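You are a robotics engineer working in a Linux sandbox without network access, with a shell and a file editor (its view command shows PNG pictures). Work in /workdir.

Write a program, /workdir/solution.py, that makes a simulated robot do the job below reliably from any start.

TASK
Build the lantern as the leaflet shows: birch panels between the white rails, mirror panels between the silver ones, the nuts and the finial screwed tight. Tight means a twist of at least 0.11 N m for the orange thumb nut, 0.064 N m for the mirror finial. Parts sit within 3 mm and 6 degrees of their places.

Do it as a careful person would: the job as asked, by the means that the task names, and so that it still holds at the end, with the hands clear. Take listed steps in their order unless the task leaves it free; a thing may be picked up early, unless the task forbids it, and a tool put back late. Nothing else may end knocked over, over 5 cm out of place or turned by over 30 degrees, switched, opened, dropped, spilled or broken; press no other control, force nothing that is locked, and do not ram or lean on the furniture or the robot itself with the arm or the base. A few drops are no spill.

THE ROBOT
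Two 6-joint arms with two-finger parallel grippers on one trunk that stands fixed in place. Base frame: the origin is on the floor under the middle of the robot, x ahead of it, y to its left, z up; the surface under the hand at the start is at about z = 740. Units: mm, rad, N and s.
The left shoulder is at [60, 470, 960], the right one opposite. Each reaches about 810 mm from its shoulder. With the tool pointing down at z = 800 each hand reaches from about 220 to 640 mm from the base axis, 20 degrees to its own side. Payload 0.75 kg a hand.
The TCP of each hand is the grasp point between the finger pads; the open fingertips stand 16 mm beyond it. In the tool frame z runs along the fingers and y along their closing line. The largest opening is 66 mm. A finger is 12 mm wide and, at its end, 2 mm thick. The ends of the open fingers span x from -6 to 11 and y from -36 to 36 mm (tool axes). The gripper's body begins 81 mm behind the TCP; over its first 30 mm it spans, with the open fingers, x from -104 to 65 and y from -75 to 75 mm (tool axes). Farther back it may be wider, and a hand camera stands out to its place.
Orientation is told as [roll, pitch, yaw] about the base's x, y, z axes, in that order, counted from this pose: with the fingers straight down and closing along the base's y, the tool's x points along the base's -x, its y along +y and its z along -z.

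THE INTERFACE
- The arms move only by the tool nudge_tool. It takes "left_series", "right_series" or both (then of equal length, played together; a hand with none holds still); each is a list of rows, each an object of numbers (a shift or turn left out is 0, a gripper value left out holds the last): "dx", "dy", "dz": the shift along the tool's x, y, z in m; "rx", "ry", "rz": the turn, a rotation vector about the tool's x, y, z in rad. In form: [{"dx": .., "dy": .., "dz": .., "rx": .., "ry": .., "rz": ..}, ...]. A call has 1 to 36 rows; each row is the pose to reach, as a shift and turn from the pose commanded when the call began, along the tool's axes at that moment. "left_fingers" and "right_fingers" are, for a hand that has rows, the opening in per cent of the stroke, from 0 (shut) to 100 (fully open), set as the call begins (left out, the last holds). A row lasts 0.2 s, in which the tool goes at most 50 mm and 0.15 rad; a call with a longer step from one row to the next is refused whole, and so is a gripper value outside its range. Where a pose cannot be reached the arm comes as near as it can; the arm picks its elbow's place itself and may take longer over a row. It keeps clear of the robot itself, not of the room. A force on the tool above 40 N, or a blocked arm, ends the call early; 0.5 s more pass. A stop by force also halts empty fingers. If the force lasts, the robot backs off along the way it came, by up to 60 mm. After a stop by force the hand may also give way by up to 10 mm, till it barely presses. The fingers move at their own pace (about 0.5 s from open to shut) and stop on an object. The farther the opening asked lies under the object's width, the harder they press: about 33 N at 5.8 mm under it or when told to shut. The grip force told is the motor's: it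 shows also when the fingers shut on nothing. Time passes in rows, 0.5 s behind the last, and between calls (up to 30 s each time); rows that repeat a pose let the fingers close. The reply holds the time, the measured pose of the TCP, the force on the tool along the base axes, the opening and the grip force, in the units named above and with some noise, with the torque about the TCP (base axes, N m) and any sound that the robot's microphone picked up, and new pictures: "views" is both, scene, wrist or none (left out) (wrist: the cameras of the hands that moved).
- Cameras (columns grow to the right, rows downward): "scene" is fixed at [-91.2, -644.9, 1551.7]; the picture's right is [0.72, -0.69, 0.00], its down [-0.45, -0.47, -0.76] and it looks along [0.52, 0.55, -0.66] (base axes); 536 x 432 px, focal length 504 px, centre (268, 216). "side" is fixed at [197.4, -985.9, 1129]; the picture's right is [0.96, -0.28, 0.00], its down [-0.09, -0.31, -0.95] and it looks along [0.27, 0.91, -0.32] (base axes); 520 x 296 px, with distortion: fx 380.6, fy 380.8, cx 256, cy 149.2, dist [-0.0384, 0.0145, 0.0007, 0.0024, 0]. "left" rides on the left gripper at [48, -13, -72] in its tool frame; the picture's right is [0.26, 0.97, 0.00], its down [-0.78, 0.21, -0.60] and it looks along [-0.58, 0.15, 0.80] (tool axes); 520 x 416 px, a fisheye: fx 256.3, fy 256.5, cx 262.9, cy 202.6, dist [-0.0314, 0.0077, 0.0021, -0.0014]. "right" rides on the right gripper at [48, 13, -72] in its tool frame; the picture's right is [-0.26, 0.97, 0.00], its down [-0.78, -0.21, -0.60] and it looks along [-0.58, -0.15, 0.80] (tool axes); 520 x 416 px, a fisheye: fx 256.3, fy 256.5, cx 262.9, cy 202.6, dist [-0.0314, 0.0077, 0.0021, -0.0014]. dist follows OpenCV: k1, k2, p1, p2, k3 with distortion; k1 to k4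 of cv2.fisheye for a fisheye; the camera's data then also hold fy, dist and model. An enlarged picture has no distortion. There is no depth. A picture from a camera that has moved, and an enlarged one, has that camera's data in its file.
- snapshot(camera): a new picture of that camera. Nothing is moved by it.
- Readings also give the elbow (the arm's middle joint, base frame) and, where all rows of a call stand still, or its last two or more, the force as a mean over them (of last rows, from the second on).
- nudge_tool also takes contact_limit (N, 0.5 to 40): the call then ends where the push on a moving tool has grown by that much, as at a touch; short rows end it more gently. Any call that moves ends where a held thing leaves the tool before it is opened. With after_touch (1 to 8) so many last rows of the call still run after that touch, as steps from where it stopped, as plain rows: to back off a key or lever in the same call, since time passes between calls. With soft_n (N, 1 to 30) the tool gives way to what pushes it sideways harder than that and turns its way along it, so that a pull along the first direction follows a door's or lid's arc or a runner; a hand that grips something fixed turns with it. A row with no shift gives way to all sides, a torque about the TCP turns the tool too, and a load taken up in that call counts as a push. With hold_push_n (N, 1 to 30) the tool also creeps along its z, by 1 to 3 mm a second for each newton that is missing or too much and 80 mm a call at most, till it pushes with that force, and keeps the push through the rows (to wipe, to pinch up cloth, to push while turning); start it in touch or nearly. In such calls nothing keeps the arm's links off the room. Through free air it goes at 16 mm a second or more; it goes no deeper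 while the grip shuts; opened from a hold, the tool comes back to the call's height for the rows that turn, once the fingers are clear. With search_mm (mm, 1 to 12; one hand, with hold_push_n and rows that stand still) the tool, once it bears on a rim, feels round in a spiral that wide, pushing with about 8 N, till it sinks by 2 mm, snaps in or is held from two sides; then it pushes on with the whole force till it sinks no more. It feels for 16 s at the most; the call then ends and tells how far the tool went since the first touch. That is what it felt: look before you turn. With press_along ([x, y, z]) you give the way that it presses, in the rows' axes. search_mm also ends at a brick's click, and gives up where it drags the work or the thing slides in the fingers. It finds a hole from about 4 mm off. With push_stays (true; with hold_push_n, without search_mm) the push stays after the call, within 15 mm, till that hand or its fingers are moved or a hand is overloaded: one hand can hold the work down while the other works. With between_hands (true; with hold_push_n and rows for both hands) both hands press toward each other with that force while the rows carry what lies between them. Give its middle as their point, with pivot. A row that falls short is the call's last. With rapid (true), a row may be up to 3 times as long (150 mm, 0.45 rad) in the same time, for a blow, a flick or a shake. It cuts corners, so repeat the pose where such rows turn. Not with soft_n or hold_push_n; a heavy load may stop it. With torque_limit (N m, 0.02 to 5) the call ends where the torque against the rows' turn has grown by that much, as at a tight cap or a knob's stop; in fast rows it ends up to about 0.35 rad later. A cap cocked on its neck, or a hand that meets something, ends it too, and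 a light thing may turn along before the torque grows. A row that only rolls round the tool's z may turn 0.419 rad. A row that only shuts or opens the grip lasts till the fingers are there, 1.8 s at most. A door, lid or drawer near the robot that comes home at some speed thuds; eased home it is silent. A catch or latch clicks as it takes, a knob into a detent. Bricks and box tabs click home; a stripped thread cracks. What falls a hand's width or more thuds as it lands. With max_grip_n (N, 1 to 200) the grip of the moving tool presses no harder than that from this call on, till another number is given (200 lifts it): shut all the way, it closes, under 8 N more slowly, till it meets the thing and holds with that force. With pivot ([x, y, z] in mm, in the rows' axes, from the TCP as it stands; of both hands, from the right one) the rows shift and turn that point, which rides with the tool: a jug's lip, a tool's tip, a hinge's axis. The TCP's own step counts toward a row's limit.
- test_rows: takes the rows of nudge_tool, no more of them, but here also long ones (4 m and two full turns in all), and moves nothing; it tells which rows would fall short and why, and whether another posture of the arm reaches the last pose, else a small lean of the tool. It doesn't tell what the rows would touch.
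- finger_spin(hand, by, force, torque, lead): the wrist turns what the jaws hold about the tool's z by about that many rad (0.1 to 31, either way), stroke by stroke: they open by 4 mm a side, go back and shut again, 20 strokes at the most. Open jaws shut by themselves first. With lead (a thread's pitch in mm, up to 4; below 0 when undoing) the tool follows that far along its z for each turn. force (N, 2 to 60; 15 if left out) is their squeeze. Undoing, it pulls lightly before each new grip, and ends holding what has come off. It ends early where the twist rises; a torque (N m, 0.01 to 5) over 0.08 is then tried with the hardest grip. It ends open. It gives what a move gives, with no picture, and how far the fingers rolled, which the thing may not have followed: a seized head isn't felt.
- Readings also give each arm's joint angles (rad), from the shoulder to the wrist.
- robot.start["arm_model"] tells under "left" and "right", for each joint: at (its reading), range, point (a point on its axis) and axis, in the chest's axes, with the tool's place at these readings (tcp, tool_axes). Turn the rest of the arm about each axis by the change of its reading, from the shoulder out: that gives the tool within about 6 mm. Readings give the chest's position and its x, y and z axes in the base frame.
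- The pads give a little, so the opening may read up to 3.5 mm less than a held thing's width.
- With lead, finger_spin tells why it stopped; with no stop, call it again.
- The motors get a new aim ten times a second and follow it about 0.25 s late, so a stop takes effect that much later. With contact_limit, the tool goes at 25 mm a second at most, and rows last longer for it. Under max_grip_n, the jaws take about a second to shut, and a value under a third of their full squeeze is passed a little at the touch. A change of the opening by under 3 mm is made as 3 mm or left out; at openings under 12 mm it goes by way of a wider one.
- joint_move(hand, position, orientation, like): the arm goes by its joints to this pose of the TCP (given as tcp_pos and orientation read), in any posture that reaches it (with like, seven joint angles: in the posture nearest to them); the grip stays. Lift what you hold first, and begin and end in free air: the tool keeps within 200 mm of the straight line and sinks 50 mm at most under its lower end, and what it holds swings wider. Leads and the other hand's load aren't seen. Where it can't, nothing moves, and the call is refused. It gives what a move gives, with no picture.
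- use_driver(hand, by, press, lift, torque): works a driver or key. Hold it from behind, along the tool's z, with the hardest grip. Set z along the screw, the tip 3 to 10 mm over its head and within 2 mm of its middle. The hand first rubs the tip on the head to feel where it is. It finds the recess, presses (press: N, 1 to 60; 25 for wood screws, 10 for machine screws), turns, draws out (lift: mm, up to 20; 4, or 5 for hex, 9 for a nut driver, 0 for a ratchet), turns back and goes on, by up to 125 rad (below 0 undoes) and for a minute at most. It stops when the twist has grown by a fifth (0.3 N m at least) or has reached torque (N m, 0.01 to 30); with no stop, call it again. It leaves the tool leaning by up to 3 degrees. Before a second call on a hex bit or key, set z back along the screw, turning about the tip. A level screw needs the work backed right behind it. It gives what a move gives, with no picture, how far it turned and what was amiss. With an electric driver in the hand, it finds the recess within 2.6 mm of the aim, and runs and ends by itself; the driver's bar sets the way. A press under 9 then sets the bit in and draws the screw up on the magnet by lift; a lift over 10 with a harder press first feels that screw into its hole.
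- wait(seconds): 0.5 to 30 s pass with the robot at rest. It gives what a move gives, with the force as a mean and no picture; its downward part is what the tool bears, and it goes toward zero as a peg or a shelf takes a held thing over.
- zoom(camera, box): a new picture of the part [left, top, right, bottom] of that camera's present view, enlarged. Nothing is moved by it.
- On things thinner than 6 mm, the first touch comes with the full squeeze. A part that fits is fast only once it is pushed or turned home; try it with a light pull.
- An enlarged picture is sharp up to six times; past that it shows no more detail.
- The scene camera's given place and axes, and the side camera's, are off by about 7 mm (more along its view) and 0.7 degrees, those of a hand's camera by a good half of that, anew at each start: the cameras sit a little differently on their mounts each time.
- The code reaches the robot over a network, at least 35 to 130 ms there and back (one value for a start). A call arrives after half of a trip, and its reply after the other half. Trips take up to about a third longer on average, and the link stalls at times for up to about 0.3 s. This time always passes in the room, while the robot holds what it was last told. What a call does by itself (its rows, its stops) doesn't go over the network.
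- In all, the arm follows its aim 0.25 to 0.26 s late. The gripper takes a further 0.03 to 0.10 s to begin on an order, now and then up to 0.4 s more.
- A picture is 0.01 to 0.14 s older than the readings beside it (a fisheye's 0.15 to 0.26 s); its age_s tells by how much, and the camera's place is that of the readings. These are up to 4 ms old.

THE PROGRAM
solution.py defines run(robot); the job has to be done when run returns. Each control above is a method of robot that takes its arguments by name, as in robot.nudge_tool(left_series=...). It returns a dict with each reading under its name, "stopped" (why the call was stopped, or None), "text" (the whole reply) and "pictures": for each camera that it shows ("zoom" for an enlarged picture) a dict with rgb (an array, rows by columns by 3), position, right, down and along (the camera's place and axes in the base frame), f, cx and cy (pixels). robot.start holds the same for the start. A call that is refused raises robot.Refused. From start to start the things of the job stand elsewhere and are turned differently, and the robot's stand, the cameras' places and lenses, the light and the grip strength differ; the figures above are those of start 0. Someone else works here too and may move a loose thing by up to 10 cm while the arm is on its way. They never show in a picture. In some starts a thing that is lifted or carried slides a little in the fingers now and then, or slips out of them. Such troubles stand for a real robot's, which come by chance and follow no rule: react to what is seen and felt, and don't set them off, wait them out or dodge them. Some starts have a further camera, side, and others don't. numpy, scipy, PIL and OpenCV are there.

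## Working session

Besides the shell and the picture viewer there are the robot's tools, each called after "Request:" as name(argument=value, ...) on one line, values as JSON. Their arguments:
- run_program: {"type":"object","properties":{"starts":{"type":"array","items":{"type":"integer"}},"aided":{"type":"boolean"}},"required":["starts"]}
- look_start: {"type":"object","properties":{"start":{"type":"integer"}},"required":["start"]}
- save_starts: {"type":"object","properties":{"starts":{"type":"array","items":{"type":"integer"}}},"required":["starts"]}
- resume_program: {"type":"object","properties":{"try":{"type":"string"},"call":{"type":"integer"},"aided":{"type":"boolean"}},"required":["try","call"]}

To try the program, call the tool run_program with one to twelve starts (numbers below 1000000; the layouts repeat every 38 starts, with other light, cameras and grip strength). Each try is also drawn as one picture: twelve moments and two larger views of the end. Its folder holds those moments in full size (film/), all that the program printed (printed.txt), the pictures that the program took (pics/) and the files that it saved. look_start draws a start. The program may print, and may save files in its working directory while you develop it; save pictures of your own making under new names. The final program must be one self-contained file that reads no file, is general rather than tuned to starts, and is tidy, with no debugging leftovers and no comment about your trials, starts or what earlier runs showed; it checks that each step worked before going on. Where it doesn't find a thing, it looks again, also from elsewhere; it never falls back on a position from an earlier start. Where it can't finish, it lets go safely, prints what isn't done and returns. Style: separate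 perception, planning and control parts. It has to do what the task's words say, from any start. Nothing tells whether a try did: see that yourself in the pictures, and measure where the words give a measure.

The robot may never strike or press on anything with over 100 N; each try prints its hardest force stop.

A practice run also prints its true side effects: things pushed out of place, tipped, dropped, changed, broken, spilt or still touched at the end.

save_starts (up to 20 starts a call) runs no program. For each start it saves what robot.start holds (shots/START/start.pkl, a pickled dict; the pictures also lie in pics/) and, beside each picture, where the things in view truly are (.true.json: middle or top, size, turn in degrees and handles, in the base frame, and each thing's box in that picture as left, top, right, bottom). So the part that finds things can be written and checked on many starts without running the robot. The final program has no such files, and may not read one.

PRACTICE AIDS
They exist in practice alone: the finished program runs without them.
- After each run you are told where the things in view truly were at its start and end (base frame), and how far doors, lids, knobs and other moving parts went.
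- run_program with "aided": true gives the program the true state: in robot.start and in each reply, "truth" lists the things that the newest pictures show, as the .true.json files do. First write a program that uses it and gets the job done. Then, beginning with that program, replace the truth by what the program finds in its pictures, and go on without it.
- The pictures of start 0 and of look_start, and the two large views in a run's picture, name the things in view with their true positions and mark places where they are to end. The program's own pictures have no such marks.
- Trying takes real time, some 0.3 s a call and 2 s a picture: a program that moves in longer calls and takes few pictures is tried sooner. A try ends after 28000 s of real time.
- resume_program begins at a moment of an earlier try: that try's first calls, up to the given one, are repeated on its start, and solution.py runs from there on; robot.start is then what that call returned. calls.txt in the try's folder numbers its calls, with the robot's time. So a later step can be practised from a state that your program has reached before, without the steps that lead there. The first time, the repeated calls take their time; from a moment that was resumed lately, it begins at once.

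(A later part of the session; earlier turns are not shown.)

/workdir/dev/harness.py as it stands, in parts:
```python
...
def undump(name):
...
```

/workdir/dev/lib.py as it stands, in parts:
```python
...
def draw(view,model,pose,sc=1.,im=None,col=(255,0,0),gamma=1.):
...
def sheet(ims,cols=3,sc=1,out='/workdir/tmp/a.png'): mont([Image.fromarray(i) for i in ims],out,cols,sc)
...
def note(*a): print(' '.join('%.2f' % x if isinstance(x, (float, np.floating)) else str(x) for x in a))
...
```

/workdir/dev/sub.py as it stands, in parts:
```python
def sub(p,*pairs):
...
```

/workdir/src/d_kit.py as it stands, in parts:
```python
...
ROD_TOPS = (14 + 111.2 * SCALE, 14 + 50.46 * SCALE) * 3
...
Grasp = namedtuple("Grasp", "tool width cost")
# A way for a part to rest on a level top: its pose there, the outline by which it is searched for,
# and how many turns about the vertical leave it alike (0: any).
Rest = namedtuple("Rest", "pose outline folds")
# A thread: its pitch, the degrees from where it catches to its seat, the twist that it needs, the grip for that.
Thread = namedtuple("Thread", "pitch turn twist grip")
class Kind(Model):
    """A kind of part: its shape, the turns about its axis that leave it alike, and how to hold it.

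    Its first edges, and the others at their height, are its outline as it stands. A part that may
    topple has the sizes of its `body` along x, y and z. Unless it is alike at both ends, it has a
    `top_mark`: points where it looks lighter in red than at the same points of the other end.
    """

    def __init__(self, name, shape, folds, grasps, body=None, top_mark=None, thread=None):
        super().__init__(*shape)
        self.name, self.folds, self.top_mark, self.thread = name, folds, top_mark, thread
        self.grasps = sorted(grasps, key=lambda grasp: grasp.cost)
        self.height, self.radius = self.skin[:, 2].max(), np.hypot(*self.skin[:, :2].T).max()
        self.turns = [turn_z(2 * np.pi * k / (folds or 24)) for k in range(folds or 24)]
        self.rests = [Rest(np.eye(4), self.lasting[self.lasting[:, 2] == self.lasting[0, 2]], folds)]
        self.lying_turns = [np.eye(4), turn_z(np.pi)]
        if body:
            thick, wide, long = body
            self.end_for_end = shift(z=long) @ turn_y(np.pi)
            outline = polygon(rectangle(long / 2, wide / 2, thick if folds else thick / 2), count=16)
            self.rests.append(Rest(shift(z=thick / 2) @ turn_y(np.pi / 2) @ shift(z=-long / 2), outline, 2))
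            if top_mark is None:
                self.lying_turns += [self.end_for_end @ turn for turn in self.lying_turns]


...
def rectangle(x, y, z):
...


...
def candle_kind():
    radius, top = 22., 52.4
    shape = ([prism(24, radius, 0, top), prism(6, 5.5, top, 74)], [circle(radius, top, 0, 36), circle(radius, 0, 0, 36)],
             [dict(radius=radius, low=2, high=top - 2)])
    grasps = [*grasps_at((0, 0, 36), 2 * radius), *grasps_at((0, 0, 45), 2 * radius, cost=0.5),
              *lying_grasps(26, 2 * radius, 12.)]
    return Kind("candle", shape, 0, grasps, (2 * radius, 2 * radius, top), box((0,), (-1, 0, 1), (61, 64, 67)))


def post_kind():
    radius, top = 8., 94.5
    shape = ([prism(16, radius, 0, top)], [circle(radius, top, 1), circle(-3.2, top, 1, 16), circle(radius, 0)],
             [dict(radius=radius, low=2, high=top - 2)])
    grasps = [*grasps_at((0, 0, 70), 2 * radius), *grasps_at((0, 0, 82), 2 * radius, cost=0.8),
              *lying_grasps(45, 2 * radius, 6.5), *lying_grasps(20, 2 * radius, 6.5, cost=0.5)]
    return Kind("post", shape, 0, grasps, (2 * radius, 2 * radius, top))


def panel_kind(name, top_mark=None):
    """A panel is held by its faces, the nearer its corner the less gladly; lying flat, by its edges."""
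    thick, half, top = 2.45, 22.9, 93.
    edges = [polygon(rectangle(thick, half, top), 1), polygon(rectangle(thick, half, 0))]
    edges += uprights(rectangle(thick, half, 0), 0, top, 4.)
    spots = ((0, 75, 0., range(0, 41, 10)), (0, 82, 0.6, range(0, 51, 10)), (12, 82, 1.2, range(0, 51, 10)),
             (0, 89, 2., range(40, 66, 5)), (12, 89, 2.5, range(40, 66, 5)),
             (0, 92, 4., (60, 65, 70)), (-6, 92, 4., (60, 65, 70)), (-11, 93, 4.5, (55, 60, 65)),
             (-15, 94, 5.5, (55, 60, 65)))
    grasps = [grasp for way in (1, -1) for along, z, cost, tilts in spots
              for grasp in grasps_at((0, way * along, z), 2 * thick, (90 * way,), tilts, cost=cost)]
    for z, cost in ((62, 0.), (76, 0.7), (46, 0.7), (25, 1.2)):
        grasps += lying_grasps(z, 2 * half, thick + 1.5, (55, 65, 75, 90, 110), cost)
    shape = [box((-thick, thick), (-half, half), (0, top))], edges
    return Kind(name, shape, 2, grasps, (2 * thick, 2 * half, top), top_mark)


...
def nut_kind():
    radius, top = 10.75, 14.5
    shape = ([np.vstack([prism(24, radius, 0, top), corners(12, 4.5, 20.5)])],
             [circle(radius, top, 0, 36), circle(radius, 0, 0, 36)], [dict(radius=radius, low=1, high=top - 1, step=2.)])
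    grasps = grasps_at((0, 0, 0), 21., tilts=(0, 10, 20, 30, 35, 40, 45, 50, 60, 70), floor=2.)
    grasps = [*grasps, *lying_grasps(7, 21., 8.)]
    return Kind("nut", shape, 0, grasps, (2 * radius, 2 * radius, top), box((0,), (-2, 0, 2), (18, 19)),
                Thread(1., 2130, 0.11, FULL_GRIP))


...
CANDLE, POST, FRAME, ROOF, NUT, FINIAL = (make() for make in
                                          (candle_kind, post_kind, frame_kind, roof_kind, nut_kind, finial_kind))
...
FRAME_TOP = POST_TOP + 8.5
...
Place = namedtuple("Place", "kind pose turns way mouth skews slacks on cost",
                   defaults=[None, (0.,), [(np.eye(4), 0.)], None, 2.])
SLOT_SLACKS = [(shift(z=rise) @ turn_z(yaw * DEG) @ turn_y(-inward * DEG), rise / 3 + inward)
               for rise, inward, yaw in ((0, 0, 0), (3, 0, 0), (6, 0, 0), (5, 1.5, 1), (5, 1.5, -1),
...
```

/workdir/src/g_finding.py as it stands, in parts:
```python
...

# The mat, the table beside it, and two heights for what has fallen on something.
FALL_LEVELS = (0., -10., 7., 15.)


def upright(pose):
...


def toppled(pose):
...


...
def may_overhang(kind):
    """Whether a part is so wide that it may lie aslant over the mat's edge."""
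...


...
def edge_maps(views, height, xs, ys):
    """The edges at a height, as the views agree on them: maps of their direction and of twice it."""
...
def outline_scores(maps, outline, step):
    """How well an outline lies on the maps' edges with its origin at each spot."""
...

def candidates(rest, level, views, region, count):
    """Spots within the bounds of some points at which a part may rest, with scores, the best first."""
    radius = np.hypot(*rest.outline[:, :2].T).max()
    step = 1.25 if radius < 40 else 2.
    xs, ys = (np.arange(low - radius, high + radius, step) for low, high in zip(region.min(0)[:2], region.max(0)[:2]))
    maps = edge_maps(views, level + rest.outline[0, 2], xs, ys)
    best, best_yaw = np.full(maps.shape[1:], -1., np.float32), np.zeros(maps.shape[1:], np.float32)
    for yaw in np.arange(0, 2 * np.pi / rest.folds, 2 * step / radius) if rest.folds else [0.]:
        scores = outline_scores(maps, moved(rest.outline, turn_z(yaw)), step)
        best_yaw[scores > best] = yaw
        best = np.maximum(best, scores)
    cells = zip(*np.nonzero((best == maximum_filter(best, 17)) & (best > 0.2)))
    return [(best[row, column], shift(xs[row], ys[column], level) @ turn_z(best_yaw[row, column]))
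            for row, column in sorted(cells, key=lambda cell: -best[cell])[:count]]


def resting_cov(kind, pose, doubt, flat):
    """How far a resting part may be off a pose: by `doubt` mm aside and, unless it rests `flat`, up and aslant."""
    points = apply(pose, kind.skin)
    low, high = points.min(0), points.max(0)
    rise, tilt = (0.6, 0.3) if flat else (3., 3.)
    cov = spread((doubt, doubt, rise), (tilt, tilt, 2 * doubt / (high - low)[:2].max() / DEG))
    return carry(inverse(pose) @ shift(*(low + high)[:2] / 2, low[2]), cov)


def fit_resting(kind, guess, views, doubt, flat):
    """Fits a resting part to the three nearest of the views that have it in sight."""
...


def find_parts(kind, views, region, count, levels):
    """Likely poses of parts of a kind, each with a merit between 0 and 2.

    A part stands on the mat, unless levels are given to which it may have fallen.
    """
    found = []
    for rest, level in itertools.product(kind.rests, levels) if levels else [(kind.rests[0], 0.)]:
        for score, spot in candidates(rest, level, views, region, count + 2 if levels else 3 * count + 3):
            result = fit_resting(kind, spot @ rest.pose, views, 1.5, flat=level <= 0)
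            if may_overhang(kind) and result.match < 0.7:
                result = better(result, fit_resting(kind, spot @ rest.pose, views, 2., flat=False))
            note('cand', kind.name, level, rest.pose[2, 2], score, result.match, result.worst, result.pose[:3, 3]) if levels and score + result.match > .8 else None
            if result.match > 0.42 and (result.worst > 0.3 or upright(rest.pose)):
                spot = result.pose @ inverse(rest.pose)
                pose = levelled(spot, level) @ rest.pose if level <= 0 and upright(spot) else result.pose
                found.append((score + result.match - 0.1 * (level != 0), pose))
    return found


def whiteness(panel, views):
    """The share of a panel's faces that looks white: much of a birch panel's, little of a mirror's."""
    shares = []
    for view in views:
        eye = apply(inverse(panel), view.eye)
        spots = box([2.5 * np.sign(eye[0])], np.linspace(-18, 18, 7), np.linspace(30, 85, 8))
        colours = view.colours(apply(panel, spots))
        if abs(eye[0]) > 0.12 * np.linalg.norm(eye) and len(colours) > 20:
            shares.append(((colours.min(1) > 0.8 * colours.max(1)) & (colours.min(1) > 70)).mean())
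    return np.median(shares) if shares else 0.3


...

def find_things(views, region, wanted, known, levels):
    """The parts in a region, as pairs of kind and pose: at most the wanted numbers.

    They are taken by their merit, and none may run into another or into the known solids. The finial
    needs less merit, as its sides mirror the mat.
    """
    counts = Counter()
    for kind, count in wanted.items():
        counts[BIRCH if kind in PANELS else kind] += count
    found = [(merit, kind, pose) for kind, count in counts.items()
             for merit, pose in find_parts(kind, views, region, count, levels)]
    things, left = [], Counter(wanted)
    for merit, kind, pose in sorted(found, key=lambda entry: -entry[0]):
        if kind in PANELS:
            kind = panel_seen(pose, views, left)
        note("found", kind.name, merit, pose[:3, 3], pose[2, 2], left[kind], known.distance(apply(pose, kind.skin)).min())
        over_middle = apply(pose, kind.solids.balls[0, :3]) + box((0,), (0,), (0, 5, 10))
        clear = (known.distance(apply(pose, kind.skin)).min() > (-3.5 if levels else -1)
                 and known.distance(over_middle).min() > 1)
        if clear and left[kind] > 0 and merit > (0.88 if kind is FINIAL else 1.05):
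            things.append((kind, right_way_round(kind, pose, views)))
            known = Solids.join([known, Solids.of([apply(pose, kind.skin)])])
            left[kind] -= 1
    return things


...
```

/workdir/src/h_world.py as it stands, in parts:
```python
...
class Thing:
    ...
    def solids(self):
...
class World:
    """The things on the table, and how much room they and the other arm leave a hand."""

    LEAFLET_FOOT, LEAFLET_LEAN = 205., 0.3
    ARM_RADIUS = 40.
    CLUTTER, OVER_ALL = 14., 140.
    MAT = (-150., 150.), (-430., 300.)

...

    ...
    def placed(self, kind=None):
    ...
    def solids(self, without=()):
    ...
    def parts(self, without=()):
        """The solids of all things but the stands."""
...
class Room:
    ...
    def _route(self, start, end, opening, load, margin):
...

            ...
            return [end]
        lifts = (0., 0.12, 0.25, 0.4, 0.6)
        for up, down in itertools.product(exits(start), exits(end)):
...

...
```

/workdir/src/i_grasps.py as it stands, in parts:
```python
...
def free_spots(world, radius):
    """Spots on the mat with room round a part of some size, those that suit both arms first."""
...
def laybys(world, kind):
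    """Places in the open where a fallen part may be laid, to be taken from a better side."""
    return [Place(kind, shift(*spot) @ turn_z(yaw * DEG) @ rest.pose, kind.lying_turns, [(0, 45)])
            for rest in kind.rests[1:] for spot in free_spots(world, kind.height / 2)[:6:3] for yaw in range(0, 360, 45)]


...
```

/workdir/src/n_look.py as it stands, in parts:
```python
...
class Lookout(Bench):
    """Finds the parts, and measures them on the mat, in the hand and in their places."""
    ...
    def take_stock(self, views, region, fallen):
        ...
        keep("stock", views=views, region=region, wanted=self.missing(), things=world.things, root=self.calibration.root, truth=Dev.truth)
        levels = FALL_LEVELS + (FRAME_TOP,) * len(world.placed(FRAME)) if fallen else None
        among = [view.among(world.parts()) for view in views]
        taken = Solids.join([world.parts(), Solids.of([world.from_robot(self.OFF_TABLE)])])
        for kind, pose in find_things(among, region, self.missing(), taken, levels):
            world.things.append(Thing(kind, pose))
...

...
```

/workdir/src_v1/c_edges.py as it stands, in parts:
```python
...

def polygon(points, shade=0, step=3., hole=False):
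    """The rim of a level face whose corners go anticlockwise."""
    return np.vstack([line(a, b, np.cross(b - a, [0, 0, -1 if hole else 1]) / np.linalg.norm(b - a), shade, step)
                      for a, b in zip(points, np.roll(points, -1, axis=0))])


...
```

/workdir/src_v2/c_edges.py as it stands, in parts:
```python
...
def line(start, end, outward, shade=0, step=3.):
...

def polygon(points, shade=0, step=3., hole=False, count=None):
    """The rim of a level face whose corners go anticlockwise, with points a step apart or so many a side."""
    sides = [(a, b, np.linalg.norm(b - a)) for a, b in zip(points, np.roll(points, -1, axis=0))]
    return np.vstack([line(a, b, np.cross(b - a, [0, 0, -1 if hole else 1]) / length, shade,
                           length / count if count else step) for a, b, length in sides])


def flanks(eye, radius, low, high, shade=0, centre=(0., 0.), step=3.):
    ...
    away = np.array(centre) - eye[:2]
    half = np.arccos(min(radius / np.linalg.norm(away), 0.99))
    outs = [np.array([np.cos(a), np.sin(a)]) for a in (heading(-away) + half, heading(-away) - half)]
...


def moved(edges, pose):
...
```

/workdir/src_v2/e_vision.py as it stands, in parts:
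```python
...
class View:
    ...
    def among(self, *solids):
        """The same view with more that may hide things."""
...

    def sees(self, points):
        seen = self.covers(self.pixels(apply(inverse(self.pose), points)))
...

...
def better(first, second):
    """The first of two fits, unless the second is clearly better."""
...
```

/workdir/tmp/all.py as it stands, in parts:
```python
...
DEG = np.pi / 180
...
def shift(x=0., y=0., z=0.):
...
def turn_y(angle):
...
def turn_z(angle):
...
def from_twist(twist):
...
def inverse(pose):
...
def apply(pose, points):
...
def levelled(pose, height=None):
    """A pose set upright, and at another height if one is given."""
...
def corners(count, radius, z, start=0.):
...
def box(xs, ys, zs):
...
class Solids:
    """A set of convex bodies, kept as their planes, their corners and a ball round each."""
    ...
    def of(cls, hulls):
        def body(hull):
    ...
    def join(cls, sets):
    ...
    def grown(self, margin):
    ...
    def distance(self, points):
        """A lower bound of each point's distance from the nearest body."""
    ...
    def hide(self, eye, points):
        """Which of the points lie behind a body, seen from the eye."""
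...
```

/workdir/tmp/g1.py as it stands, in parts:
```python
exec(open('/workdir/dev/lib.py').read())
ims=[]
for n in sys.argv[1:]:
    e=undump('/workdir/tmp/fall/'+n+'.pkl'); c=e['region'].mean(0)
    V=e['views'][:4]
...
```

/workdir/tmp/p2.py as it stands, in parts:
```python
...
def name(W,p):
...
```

```bash
cd /workdir && cp -r src src_v3 && python3 - <<'E'
exec(open('/workdir/dev/sub.py').read())
sub('src/h_world.py',("CLUTTER, OVER_ALL = 14., 140.","CLUTTER, OVER_ALL = 14., 146."),("lifts = (0., 0.12, 0.25, 0.4, 0.6)","lifts = (0., 0.04, 0.12, 0.25, 0.4, 0.6)"))
sub('src/d_kit.py',("rise / 3 + inward)","rise / 3 + inward + abs(yaw) / 2)"),
('''# A way for a part to rest on a level top: its pose there, the outline by which it is searched for,
# and how many turns about the vertical leave it alike (0: any).
Rest = namedtuple("Rest", "pose outline folds")
''',''),
('''    Its first edges, and the others at their height, are its outline as it stands. A part that may
    topple has the sizes of its `body` along x, y and z. Unless it is alike at both ends, it has a
    `top_mark`: points where it looks lighter in red than at the same points of the other end.
    """

    def __init__(self, name, shape, folds, grasps, body=None, top_mark=None, thread=None):
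''','''    Its first edges, and the others at their height, are its outline as it stands. A part that may
    topple has the `length` of its body. Unless it is alike at both ends, it has a `top_mark`:
    points where it looks lighter in red than at the same points of the other end.
    """

    def __init__(self, name, shape, folds, grasps, length=None, top_mark=None, thread=None):
'''),
('''        self.name, self.folds, self.top_mark, self.thread = name, folds, top_mark, thread
''','''        self.name, self.folds, self.length, self.top_mark, self.thread = name, folds, length, top_mark, thread
'''),
('''        self.rests = [Rest(np.eye(4), self.lasting[self.lasting[:, 2] == self.lasting[0, 2]], folds)]
        self.lying_turns = [np.eye(4), turn_z(np.pi)]
        if body:
            thick, wide, long = body
            self.end_for_end = shift(z=long) @ turn_y(np.pi)
            outline = polygon(rectangle(long / 2, wide / 2, thick if folds else thick / 2), count=16)
            self.rests.append(Rest(shift(z=thick / 2) @ turn_y(np.pi / 2) @ shift(z=-long / 2), outline, 2))
            if top_mark is None:
                self.lying_turns += [self.end_for_end @ turn for turn in self.lying_turns]
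''','''        self.middle, self.span = np.array([0, 0, self.height / 2]), np.hypot(self.radius, self.height / 2)
        self.outline = self.lasting[self.lasting[:, 2] == self.lasting[0, 2]]
        self.lying_turns = [np.eye(4), turn_z(np.pi)] if length else self.turns
        if length:
            self.end_for_end = shift(z=length) @ turn_y(np.pi)
            if top_mark is None:
                self.lying_turns += [self.end_for_end @ turn for turn in self.lying_turns]

    def resting(self, turn):
        """The pose in which the part, turned some way, has its middle over the origin and touches z = 0."""
        return shift(*-apply(turn, self.middle)[:2], -apply(turn, self.solids.points)[:, 2].min()) @ turn
'''),
("grasps, (2 * radius, 2 * radius, top), box((0,), (-1, 0, 1), (61, 64, 67)))","grasps, top, box((0,), (-1, 0, 1), (61, 64, 67)))"),
('shape, 0, grasps, (2 * radius, 2 * radius, top))','shape, 0, grasps, top)'),
("grasps, (2 * thick, 2 * half, top), top_mark)","grasps, top, top_mark)"),
('''grasps, (2 * radius, 2 * radius, top), box((0,), (-2, 0, 2), (18, 19)),
                Thread(''','''grasps, top, box((0,), (-2, 0, 2), (18, 19)), Thread('''))
sub('src/c_edges.py',
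('''def polygon(points, shade=0, step=3., hole=False, count=None):
    """The rim of a level face whose corners go anticlockwise, with points a step apart or so many a side."""
    sides = [(a, b, np.linalg.norm(b - a)) for a, b in zip(points, np.roll(points, -1, axis=0))]
    return np.vstack([line(a, b, np.cross(b - a, [0, 0, -1 if hole else 1]) / length, shade,
                           length / count if count else step) for a, b, length in sides])
''','''def polygon(points, shade=0, step=3., hole=False):
    """The rim of a level face whose corners go anticlockwise."""
    return np.vstack([line(a, b, np.cross(b - a, [0, 0, -1 if hole else 1]) / np.linalg.norm(b - a), shade, step)
                      for a, b in zip(points, np.roll(points, -1, axis=0))])
'''),
("half = np.arccos(min(radius / np.linalg.norm(away), 0.99))","half = np.arccos(radius / max(np.linalg.norm(away), 1.01 * radius))"))
sub('src/i_grasps.py',
('''    return [Place(kind, shift(*spot) @ turn_z(yaw * DEG) @ rest.pose, kind.lying_turns, [(0, 45)])
            for rest in kind.rests[1:] for spot in free_spots(world, kind.height / 2)[:6:3] for yaw in range(0, 360, 45)]
''','''    spots = free_spots(world, kind.height / 2)[:6:3] if kind.length else []
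    return [Place(kind, shift(*spot) @ kind.resting(turn_z(yaw * DEG) @ turn_y(np.pi / 2)), kind.lying_turns, [(0, 45)])
            for spot in spots for yaw in range(0, 360, 45)]
'''))
s=open('src/g_finding.py').read()
a=s.index('def candidates(rest'); b=s.index('def resting_cov')
s=s[:a]+'''def standing_candidates(kind, views, region, count):
    """Poses within the bounds of some points at which a part may stand on the mat, with scores, the best first."""
    radius = np.hypot(*kind.outline[:, :2].T).max()
    step = 1.25 if radius < 40 else 2.
    xs, ys = (np.arange(low - radius, high + radius, step) for low, high in zip(region.min(0)[:2], region.max(0)[:2]))
    maps = edge_maps(views, kind.outline[0, 2], xs, ys)
    best, best_yaw = np.full(maps.shape[1:], -1., np.float32), np.zeros(maps.shape[1:], np.float32)
    for yaw in np.arange(0, 2 * np.pi / kind.folds, 2 * step / radius) if kind.folds else [0.]:
        scores = outline_scores(maps, moved(kind.outline, turn_z(yaw)), step)
        best_yaw[scores > best] = yaw
        best = np.maximum(best, scores)
    cells = zip(*np.nonzero((best == maximum_filter(best, 17)) & (best > 0.2)))
    return [(best[row, column], shift(xs[row], ys[column]) @ turn_z(best_yaw[row, column]))
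            for row, column in sorted(cells, key=lambda cell: -best[cell])[:count]]


def edge_field(views, xs, ys, zs):
    """For each of the DIRECTIONS and each point of a grid: how far the views agree on such an edge there (%)."""
    field = np.zeros((len(DIRECTIONS), len(zs), len(xs), len(ys)), np.int16)
    angles = [view.edge_angles() for view in views]
    for level, z in enumerate(zs):
        points = np.stack(np.broadcast_arrays(xs[:, None], ys[None, :], z), -1)
        votes, cover = np.zeros((*points.shape[:2], len(DIRECTIONS)), np.float32), np.zeros((*points.shape[:2], 1))
        for view, doubled in zip(views, angles):
            rays, (right, down, ahead) = points - view.eye, view.pose[:3, :3].T
            rays /= np.linalg.norm(rays, axis=-1, keepdims=True)
            weight = np.clip(-3 * rays[..., 2] - 1.2, 0, 1)
            seen = weight > 0
            seen[seen] = view.sees(points[seen])
            pixels = view.pixels(apply(inverse(view.pose), points)).astype(np.float32)
            cosine, sine = cv2.remap(doubled, pixels, None, cv2.INTER_LINEAR)[seen].T * weight[seen]
            rays = rays[seen]
            halfway = (rays + ahead) / (1 + rays @ ahead)[:, None]
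            u, v = (np.float32(axis - (rays @ axis)[:, None] * halfway) @ DIRECTIONS.T for axis in (right, down))
            votes[seen] += np.float32(cosine)[:, None] * (v * v - u * u) - np.float32(2 * sine)[:, None] * u * v
            cover[seen, 0] += weight[seen]
        field[:, level] = (100 * votes / np.maximum(cover, 2.5)).transpose(2, 0, 1)
    return field


def attitudes(kind, step):
    """Ways in which a part may have fallen, about a step apart at its rim; no two look alike."""
    folds = 6 if kind is FRAME else kind.folds
    for tilt in np.linspace(0, 90 if kind.length else 64, 9) * DEG:
        rolls = max(1, round(30 * np.sin(tilt) / folds)) if folds else 1
        yaws = np.arange(0, 2 * np.pi / (1 if tilt else folds or 360), min(1.6 * step / kind.span, 15 * DEG))
        for roll, yaw in itertools.product(np.arange(rolls) / rolls / (folds or 1), yaws):
            yield kind.resting(turn_z(yaw) @ turn_y(tilt) @ turn_z(2 * np.pi * roll))


def probes(kind, pose):
    """Edge points that a part shows from above, and points beyond its ends where its flanks must not go on."""
    eye = apply(inverse(pose), (0, 0, 400))
    edges = kind.edges(eye)
    edges = edges[~kind.solids.grown(-0.4).hide(eye, edges[:, :3])]
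    flank = edges[edges[:, 5] > 0.99] if kind.span > 30 and kind.length and toppled(pose) else edges[:0]
    beyond = flank[np.linspace(0, len(flank) - 1, 16).astype(int)] if len(flank) else flank
    beyond[:, 2] = np.resize([-10, kind.height + 10, -20, kind.height + 20], len(beyond))
    return moved(edges[np.linspace(0, len(edges) - 1, PROBES).astype(int)], pose), moved(beyond, pose)


def fallen_candidates(kind, views, region, count):
    """Poses within the bounds of some points at which a part may lie or lean, with scores, the best first."""
    steps = np.array([7., *[np.clip(kind.span / 14, 2, 4)] * 2])
    margin = int((kind.span + 22) / steps[1]) + 1
    xs, ys = (np.arange(low - margin * steps[1], high + margin * steps[1], steps[1])
              for low, high in zip(region.min(0)[:2], region.max(0)[:2]))
    lows = np.arange(TABLE_LEVEL, ROD_TOPS[0], steps[0])
    zs = lows[0] + steps[0] * np.arange(len(lows) + 2 * kind.span / steps[0] + 5)
    field = edge_field(views, xs, ys, zs).reshape(len(DIRECTIONS), -1)
    size, strides = len(lows) * len(xs) * len(ys), np.array([len(xs) * len(ys), len(ys), 1])
    best, which, poses = np.zeros(size, np.int16), np.zeros(size, np.int16), list(attitudes(kind, steps[1]))
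    for index, pose in enumerate(poses):
        scores = np.zeros(size, np.int16)
        for edges, count_in in zip(probes(kind, pose), (np.add, np.subtract)):
            cells = np.rint(edges[:, [2, 0, 1]] / steps).clip([0, -margin, -margin]).astype(int) + [0, margin, margin]
            for direction, first in zip(np.abs(edges[:, 3:6] @ DIRECTIONS.T).argmax(1), cells @ strides):
                count_in(scores, field[direction, first:first + size], out=scores)
        np.putmask(which, scores > best, index)
        np.maximum(best, scores, out=best)
    best, which = (grid.reshape(len(lows), len(xs), len(ys))[:, :-2 * margin, :-2 * margin] for grid in (best, which))
    peaks = np.argwhere(best == maximum_filter(best, (3, 5, 5)))
    for k, i, j in peaks[np.argsort(-best[tuple(peaks.T)])[:count]]:
        yield best[k, i, j] / 100 / PROBES, shift(xs[i + margin], ys[j + margin], lows[k]) @ poses[which[k, i, j]]


'''+s[b:]
a=s.index('def find_parts'); b=s.index('def whiteness')
s=s[:a]+'''def find_standing(kind, views, region, count):
    """Likely poses of parts that stand on the mat, each with a merit between 0 and 2."""
    found = []
    for score, pose in standing_candidates(kind, views, region, 3 * count + 3):
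        result = fit_resting(kind, pose, views, 1.5, flat=True)
        if may_overhang(kind) and result.match < 0.7:
            result = better(result, fit_resting(kind, pose, views, 2., flat=False))
        if result.match > 0.42:
            found.append((score + result.match, levelled(result.pose, 0.) if upright(result.pose) else result.pose))
    return found


def settled(kind, pose):
    """A pose set flat on the mat or the table, if it nearly is so."""
    axis = pose[:3, np.abs(pose[2, :3]).argmax()]
    middle = shift(*apply(pose, kind.middle))
    flat = middle @ from_twist([0, 0, 0, *np.cross(axis * np.sign(axis[2]), (0, 0, 1))]) @ inverse(middle) @ pose
    rise = min(np.array([0., TABLE_LEVEL]) - apply(flat, kind.skin)[:, 2].min(), key=abs)
    return shift(z=rise) @ flat if abs(axis[2]) > 0.999 and abs(rise) < 3 else pose


def borne(kind, pose, known):
    """Whether a part is out of the known solids' way, and it is plain what keeps it up."""
    skin = apply(pose, kind.skin)
    nearest, lowest = known.distance(skin).min(), skin[:, 2].min()
    return lowest > TABLE_LEVEL - 4 and nearest > -5 and (nearest < 6 or lowest < 4 and np.abs(pose[2, :3]).max() > 0.96)


def find_fallen(kind, views, region, count, known):
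    """Likely poses of parts that have fallen among known solids, each with a merit between 0 and 2."""
    found = []
    for score, pose in itertools.islice(((score, pose) for score, pose in fallen_candidates(kind, views, region, 60)
                                         if known.distance(apply(pose, kind.skin)).min() > -6), 6 + 3 * count):
        guesses = [pose, pose @ turn_z(60 * DEG)] if kind is FRAME else [pose]
        guesses = [fit_resting(kind, guess, views, 2.5, flat=False).pose for guess in guesses]
        result = max((fit_resting(kind, guess, views, 1.5, flat=False) for guess in guesses), key=lambda it: it.match)
        note('cand', kind.name, score, result.match, result.worst, result.count, apply(result.pose, kind.middle).round(), np.arccos(result.pose[2, 2]) / DEG, borne(kind, result.pose, known)) if 2 * score + result.match > .85 else None
        if result.match > 0.38:
            merit = 2 * score + result.match - 0.3 * (not borne(kind, result.pose, known))
            found.append((merit, settled(kind, result.pose)))
    return found


'''+s[b:]
open('src/g_finding.py','w').write(s)
sub('src/g_finding.py',
('''# The mat, the table beside it, and two heights for what has fallen on something.
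FALL_LEVELS = (0., -10., 7., 15.)
''','''TABLE_LEVEL = -10.
PROBES = 40
DIRECTIONS = np.float32(np.vstack([corners(24, 1., 0.)[:12], corners(12, 0.92, 0.39), corners(8, 0.66, 0.75), (0, 0, 1)]))
'''),
('''def find_things(views, region, wanted, known, levels):
    """The parts in a region, as pairs of kind and pose: at most the wanted numbers.
''','''def find_things(views, region, wanted, known, fallen):
    """The parts in a region, standing or `fallen`, as pairs of kind and pose: at most the wanted numbers.
'''),
('''    found = [(merit, kind, pose) for kind, count in counts.items()
             for merit, pose in find_parts(kind, views, region, count, levels)]
''','''    found = [(merit, kind, pose) for kind, count in counts.items() for merit, pose in find_standing(kind, views, region, count)]
    if fallen:
        found += [(merit, kind, pose) for kind, count in counts.items()
                  for merit, pose in find_fallen(kind, views, region, count, known)]
'''),
("(-3.5 if levels else -1)","(-4.5 if fallen else -1)"))
sub('src/e_vision.py',
('''    def sees(self, points):''','''    def edge_angles(self):
        """The cosine and the sine of twice the gradient's angle at each pixel, fading where there is no edge."""
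        across, down = (cv2.Sobel(np.sqrt(self.rgb), cv2.CV_32F, *order) / 8 for order in ((1, 0), (0, 1)))
        doubled = np.dstack([(across ** 2 - down ** 2).sum(2), 2 * (across * down).sum(2)])
        return cv2.GaussianBlur(doubled / ((across ** 2 + down ** 2).sum(2, keepdims=True) + 0.25), (0, 0), 1.2)

    def sees(self, points):'''))
sub('src/n_look.py',
('''        levels = FALL_LEVELS + (FRAME_TOP,) * len(world.placed(FRAME)) if fallen else None
''',''),("taken, levels):","taken, fallen):"))
E
cat > tmp/g2.py <<'E'
exec(open('/workdir/dev/lib.py').read())
ims=[]
for n in sys.argv[2:]:
    e=undump('/workdir/tmp/fall/'+n+'.pkl'); w=World(None); w.things=e['things']; R=e['root']; t0=time.time()
    V=[v.among(w.parts()) for v in e['views']]
    taken=Solids.join([w.parts(),Solids.of([Lookout.OFF_TABLE@R[:3,:3].T])])
    L=[]; note=lambda *a: L.append(a)
    T=find_things(V,e['region'],e['wanted'],taken,True)
    print('==',n,len(V),[k.name for k in e['wanted']],'%.0fs'%(time.time()-t0),'GOT',[(k.name[0],apply(p,k.middle).round().astype(int).tolist()) for k,p in T])
    for a in sorted([a for a in L if a[0]=='cand'],key=lambda a:-2*a[2]-a[3])[:3]: print('    %.2f: %.2f m%.2f w%.2f n%d'%(2*a[2]+a[3],*a[2:6]),a[6],'tilt %.0f'%a[7],a[8],flush=True)
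    if T:
        k,p=T[0]; v=max(V,key=lambda v:v.sees(apply(p,k.lasting[:,:3])).mean()-np.linalg.norm(v.eye-p[:3,3])/1000)
        im=draw(v,k,p,gamma=.8)
    else: im=draw(V[0],None,None,gamma=.8)
    cv2.putText(im,n,(3,14),0,.5,(255,255,0)); ims.append(im)
sheet(ims,4,.75,'/workdir/tmp/%s.png'%sys.argv[1])
E
export OMP_NUM_THREADS=1 OPENBLAS_NUM_THREADS=1
(python3 tmp/g2.py b 018_382_242 018_382_362 018_384_78 018_384_254 018_384_268 018_384_295 018_384_340 018_386_87 018_390_214 018_47_654 019_115_103 019_392_194 019_392_243 019_47_187 > tmp/o1.txt 2>&1 &)
timeout 570 python3 tmp/g2.py a 018_132_391 018_132_438 018_52_310 018_52_437 018_52_498 019_122_347 019_122_397 019_128_353 019_129_404 019_129_523 018_117_548 018_47_474 > tmp/o2.txt 2>&1; cat tmp/o1.txt tmp/o2.txt
```

```text
== 018_382_242 4 ['post'] 5s GOT [('p', [201, 192, 47])]
    1.34: 0.31 m0.72 w0.64 n341 [202. 192.  44.] tilt 1 True
    1.02: 0.26 m0.50 w0.43 n92 [37. 63. 15.] tilt 94 False
    0.97: 0.22 m0.53 w0.50 n99 [66. 70. 28.] tilt 87 False
== 018_382_362 4 ['post'] 5s GOT [('p', [-25, -26, 31])]
    1.37: 0.36 m0.66 w0.46 n212 [-25. -26.  31.] tilt 84 True
    1.05: 0.25 m0.55 w0.19 n231 [-16.  57.  23.] tilt 91 False
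    0.99: 0.24 m0.50 w0.45 n167 [20. 27. 28.] tilt 85 True
== 018_384_78 4 ['candle'] 6s GOT [('c', [-14, -155, 37])]
    1.61: 0.33 m0.95 w0.89 n228 [ -14. -155.   38.] tilt 1 True
    1.30: 0.27 m0.75 w0.60 n244 [  22. -247.   28.] tilt 57 False
    1.14: 0.23 m0.68 w0.52 n218 [  22. -228.   41.] tilt 52 False
== 018_384_254 4 ['post'] 6s GOT [('p', [101, 158, 47])]
    1.15: 0.31 m0.54 w0.47 n341 [102. 158.  46.] tilt 1 True
    1.07: 0.32 m0.42 w0.21 n291 [29. 64. 21.] tilt 86 True
    0.95: 0.28 m0.40 w0.21 n250 [41. 57. 20.] tilt 91 True
== 018_384_268 4 ['post'] 4s GOT []
    1.05: 0.21 m0.63 w0.57 n319 [101. 157.  47.] tilt 1 True
    0.92: 0.20 m0.51 w0.43 n274 [307. 315.  -4.] tilt 89 True
    0.88: 0.26 m0.36 w0.05 n290 [251. 328.  -0.] tilt 90 True
== 018_384_295 4 ['post'] 4s GOT [('p', [61, 129, 8])]
    1.78: 0.59 m0.59 w0.53 n302 [ 61. 129.   8.] tilt 90 True
    1.26: 0.31 m0.63 w0.57 n341 [102. 158.  46.] tilt 1 True
    1.10: 0.34 m0.43 w0.34 n294 [ 65. 103.   9.] tilt 88 True
== 018_384_340 4 ['post'] 4s GOT [('p', [62, 127, 12])]
    1.15: 0.30 m0.54 w0.41 n197 [ 62. 127.  12.] tilt 75 True
    0.92: 0.21 m0.50 w0.44 n274 [307. 316.  -4.] tilt 88 True
    0.87: 0.25 m0.36 w0.09 n288 [246. 325.  -1.] tilt 90 True
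== 018_386_87 4 ['candle'] 6s GOT []
    0.95: 0.30 m0.36 w0.23 n205 [-20.  37.  34.] tilt 91 True
    0.94: 0.27 m0.41 w0.32 n137 [-25.  34.  35.] tilt 85 True
    0.94: 0.25 m0.44 w0.30 n231 [-51.  -4.  39.] tilt 91 True
== 018_390_214 4 ['post'] 5s GOT [('p', [140, -97, 13])]
    1.34: 0.26 m0.82 w0.29 n88 [140. -97.  13.] tilt 89 True
    1.27: 0.32 m0.63 w0.40 n251 [95. -4. 17.] tilt 71 True
    1.18: 0.34 m0.51 w0.29 n258 [95. -0. 22.] tilt 73 True
== 018_47_654 4 ['frame'] 12s GOT [('f', [-126, -129, 19])]
    1.60: 0.38 m0.84 w0.80 n694 [-126. -129.   19.] tilt 10 True
    1.16: 0.24 m0.69 w0.66 n97 [ 94. -75.  58.] tilt 47 True
    1.14: 0.24 m0.66 w0.64 n355 [104. -79.  50.] tilt 47 True
== 019_115_103 4 ['candle'] 5s GOT [('c', [152, -3, 22])]
    1.53: 0.38 m0.76 w0.50 n152 [156.  18.  24.] tilt 92 True
    1.44: 0.33 m0.77 w0.53 n155 [152.  -3.  24.] tilt 88 True
    1.12: 0.27 m0.58 w0.42 n228 [ 220. -161.   13.] tilt 88 True
== 019_392_194 4 ['nut'] 8s GOT [('n', [3, 109, 10])]
    1.68: 0.50 m0.67 w0.56 n202 [  3. 109.  13.] tilt 22 False
    1.10: 0.22 m0.67 w0.57 n132 [ 21.  44. 140.] tilt 22 False
    1.05: 0.23 m0.60 w0.48 n94 [ 39. -45.  23.] tilt 48 False
== 019_392_243 4 ['finial'] 16s GOT [('f', [-101, -25, 12])]
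    2.01: 0.56 m0.90 w0.85 n192 [-101.  -25.   13.] tilt 3 True
    1.01: 0.26 m0.50 w0.19 n227 [-99.   2.  10.] tilt 68 False
    0.99: 0.25 m0.49 w0.30 n210 [-44.   2.  25.] tilt 2 True
== 019_47_187 4 ['nut'] 9s GOT [('n', [-67, 116, 10])]
    1.83: 0.55 m0.73 w0.60 n203 [-67. 116.  10.] tilt 19 False
    1.04: 0.25 m0.54 w0.39 n200 [-29.  46. 134.] tilt 32 False
    0.94: 0.23 m0.47 w0.35 n201 [  2.  80. 133.] tilt 42 False
== 018_132_391 4 ['birch panel'] 18s GOT [('b', [-71, 119, 46])]
    1.18: 0.28 m0.62 w0.05 n340 [-107.  155.   -9.] tilt 91 True
    1.18: 0.27 m0.64 w0.03 n322 [-91. 164.  -9.] tilt 90 True
    1.18: 0.27 m0.65 w0.04 n311 [-76. 173. -10.] tilt 90 False
== 018_132_438 4 ['birch panel'] 16s GOT [('b', [49, 216, -1]), ('b', [-69, 118, 46])]
    1.66: 0.44 m0.78 w0.62 n348 [ 49. 216.  -1.] tilt 85 True
    1.30: 0.33 m0.64 w0.04 n339 [-48. 188.  -6.] tilt 91 True
    1.15: 0.29 m0.57 w0.43 n206 [32. 68. 33.] tilt 70 False
== 018_52_310 4 ['birch panel'] 15s GOT [('b', [47, 150, 2])]
    1.89: 0.47 m0.95 w0.91 n348 [ 47. 150.   2.] tilt 90 True
    1.27: 0.33 m0.61 w0.06 n354 [ 10. 220.  -9.] tilt 90 True
    1.26: 0.31 m0.64 w0.04 n321 [ 30. 232.  -9.] tilt 90 True
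== 018_52_437 4 ['birch panel'] 18s GOT [('b', [45, 160, 2])]
    1.82: 0.47 m0.88 w0.79 n364 [ 45. 160.   2.] tilt 90 True
    1.28: 0.34 m0.61 w0.50 n344 [ 45. 149.  15.] tilt 91 True
    1.19: 0.28 m0.63 w0.09 n211 [ 39. 241.  -6.] tilt 90 True
== 018_52_498 4 ['birch panel'] 16s GOT [('b', [33, 72, 31])]
    1.63: 0.38 m0.88 w0.81 n123 [ 47. 168.   0.] tilt 90 True
    1.12: 0.31 m0.49 w0.31 n345 [33. 72. 31.] tilt 70 True
    1.07: 0.27 m0.53 w0.38 n316 [-27.  72.  31.] tilt 68 False
== 019_122_347 4 ['birch panel'] 13s GOT [('b', [-64, 155, 2])]
    1.73: 0.45 m0.82 w0.71 n332 [-64. 155.   2.] tilt 93 True
    1.19: 0.28 m0.64 w0.07 n363 [ 16. 223. -10.] tilt 90 True
    1.13: 0.26 m0.62 w0.04 n328 [ 65. 251.  -9.] tilt 90 True
== 019_122_397 4 ['birch panel'] 17s GOT [('b', [-148, 130, -10])]
    1.41: 0.36 m0.68 w0.15 n304 [-148.  130.  -10.] tilt 89 True
    1.23: 0.30 m0.63 w0.17 n227 [-279.   57.   -5.] tilt 92 True
    1.05: 0.30 m0.45 w0.04 n228 [-263.   66.   -2.] tilt 89 True
== 019_128_353 4 ['birch panel'] 17s GOT [('b', [-57, 152, 2])]
    1.72: 0.43 m0.86 w0.82 n347 [-57. 152.   1.] tilt 91 True
    1.32: 0.31 m0.71 w0.05 n211 [ 49. 241.  -8.] tilt 90 True
    1.31: 0.33 m0.65 w0.08 n330 [ 18. 223.  -9.] tilt 90 True
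== 019_129_404 4 ['mirror panel'] 16s GOT [('m', [-145, 103, 4])]
    1.61: 0.40 m0.81 w0.67 n347 [-145.  103.    4.] tilt 89 True
    1.28: 0.32 m0.64 w0.05 n321 [-67. 178.  -6.] tilt 89 True
    1.12: 0.28 m0.57 w0.35 n249 [-99. 193.  12.] tilt 88 True
== 019_129_523 4 ['mirror panel'] 16s GOT [('m', [-1, 217, -8])]
    1.51: 0.38 m0.74 w0.30 n308 [ -1. 217.  -6.] tilt 91 True
    1.40: 0.32 m0.75 w0.43 n347 [-121.  147.   -8.] tilt 90 True
    1.26: 0.26 m0.74 w0.02 n119 [ -4. 249.  11.] tilt 88 True
== 018_117_548 4 ['mirror panel'] 17s GOT [('m', [309, 44, 46])]
    1.16: 0.36 m0.44 w0.07 n363 [404.  74.  -3.] tilt 90 True
    1.03: 0.28 m0.47 w0.23 n363 [221. -31.   3.] tilt 89 True
    1.01: 0.32 m0.37 w0.02 n363 [392.  72.  12.] tilt 91 True
== 018_47_474 4 ['mirror panel'] 18s GOT [('m', [231, 5, 46])]
    1.25: 0.32 m0.62 w0.12 n350 [362.  39.  44.] tilt 23 False
    1.22: 0.32 m0.57 w0.01 n347 [351.  33.  44.] tilt 35 False
    1.10: 0.30 m0.51 w0.17 n253 [381.  52.  42.] tilt 21 False
```

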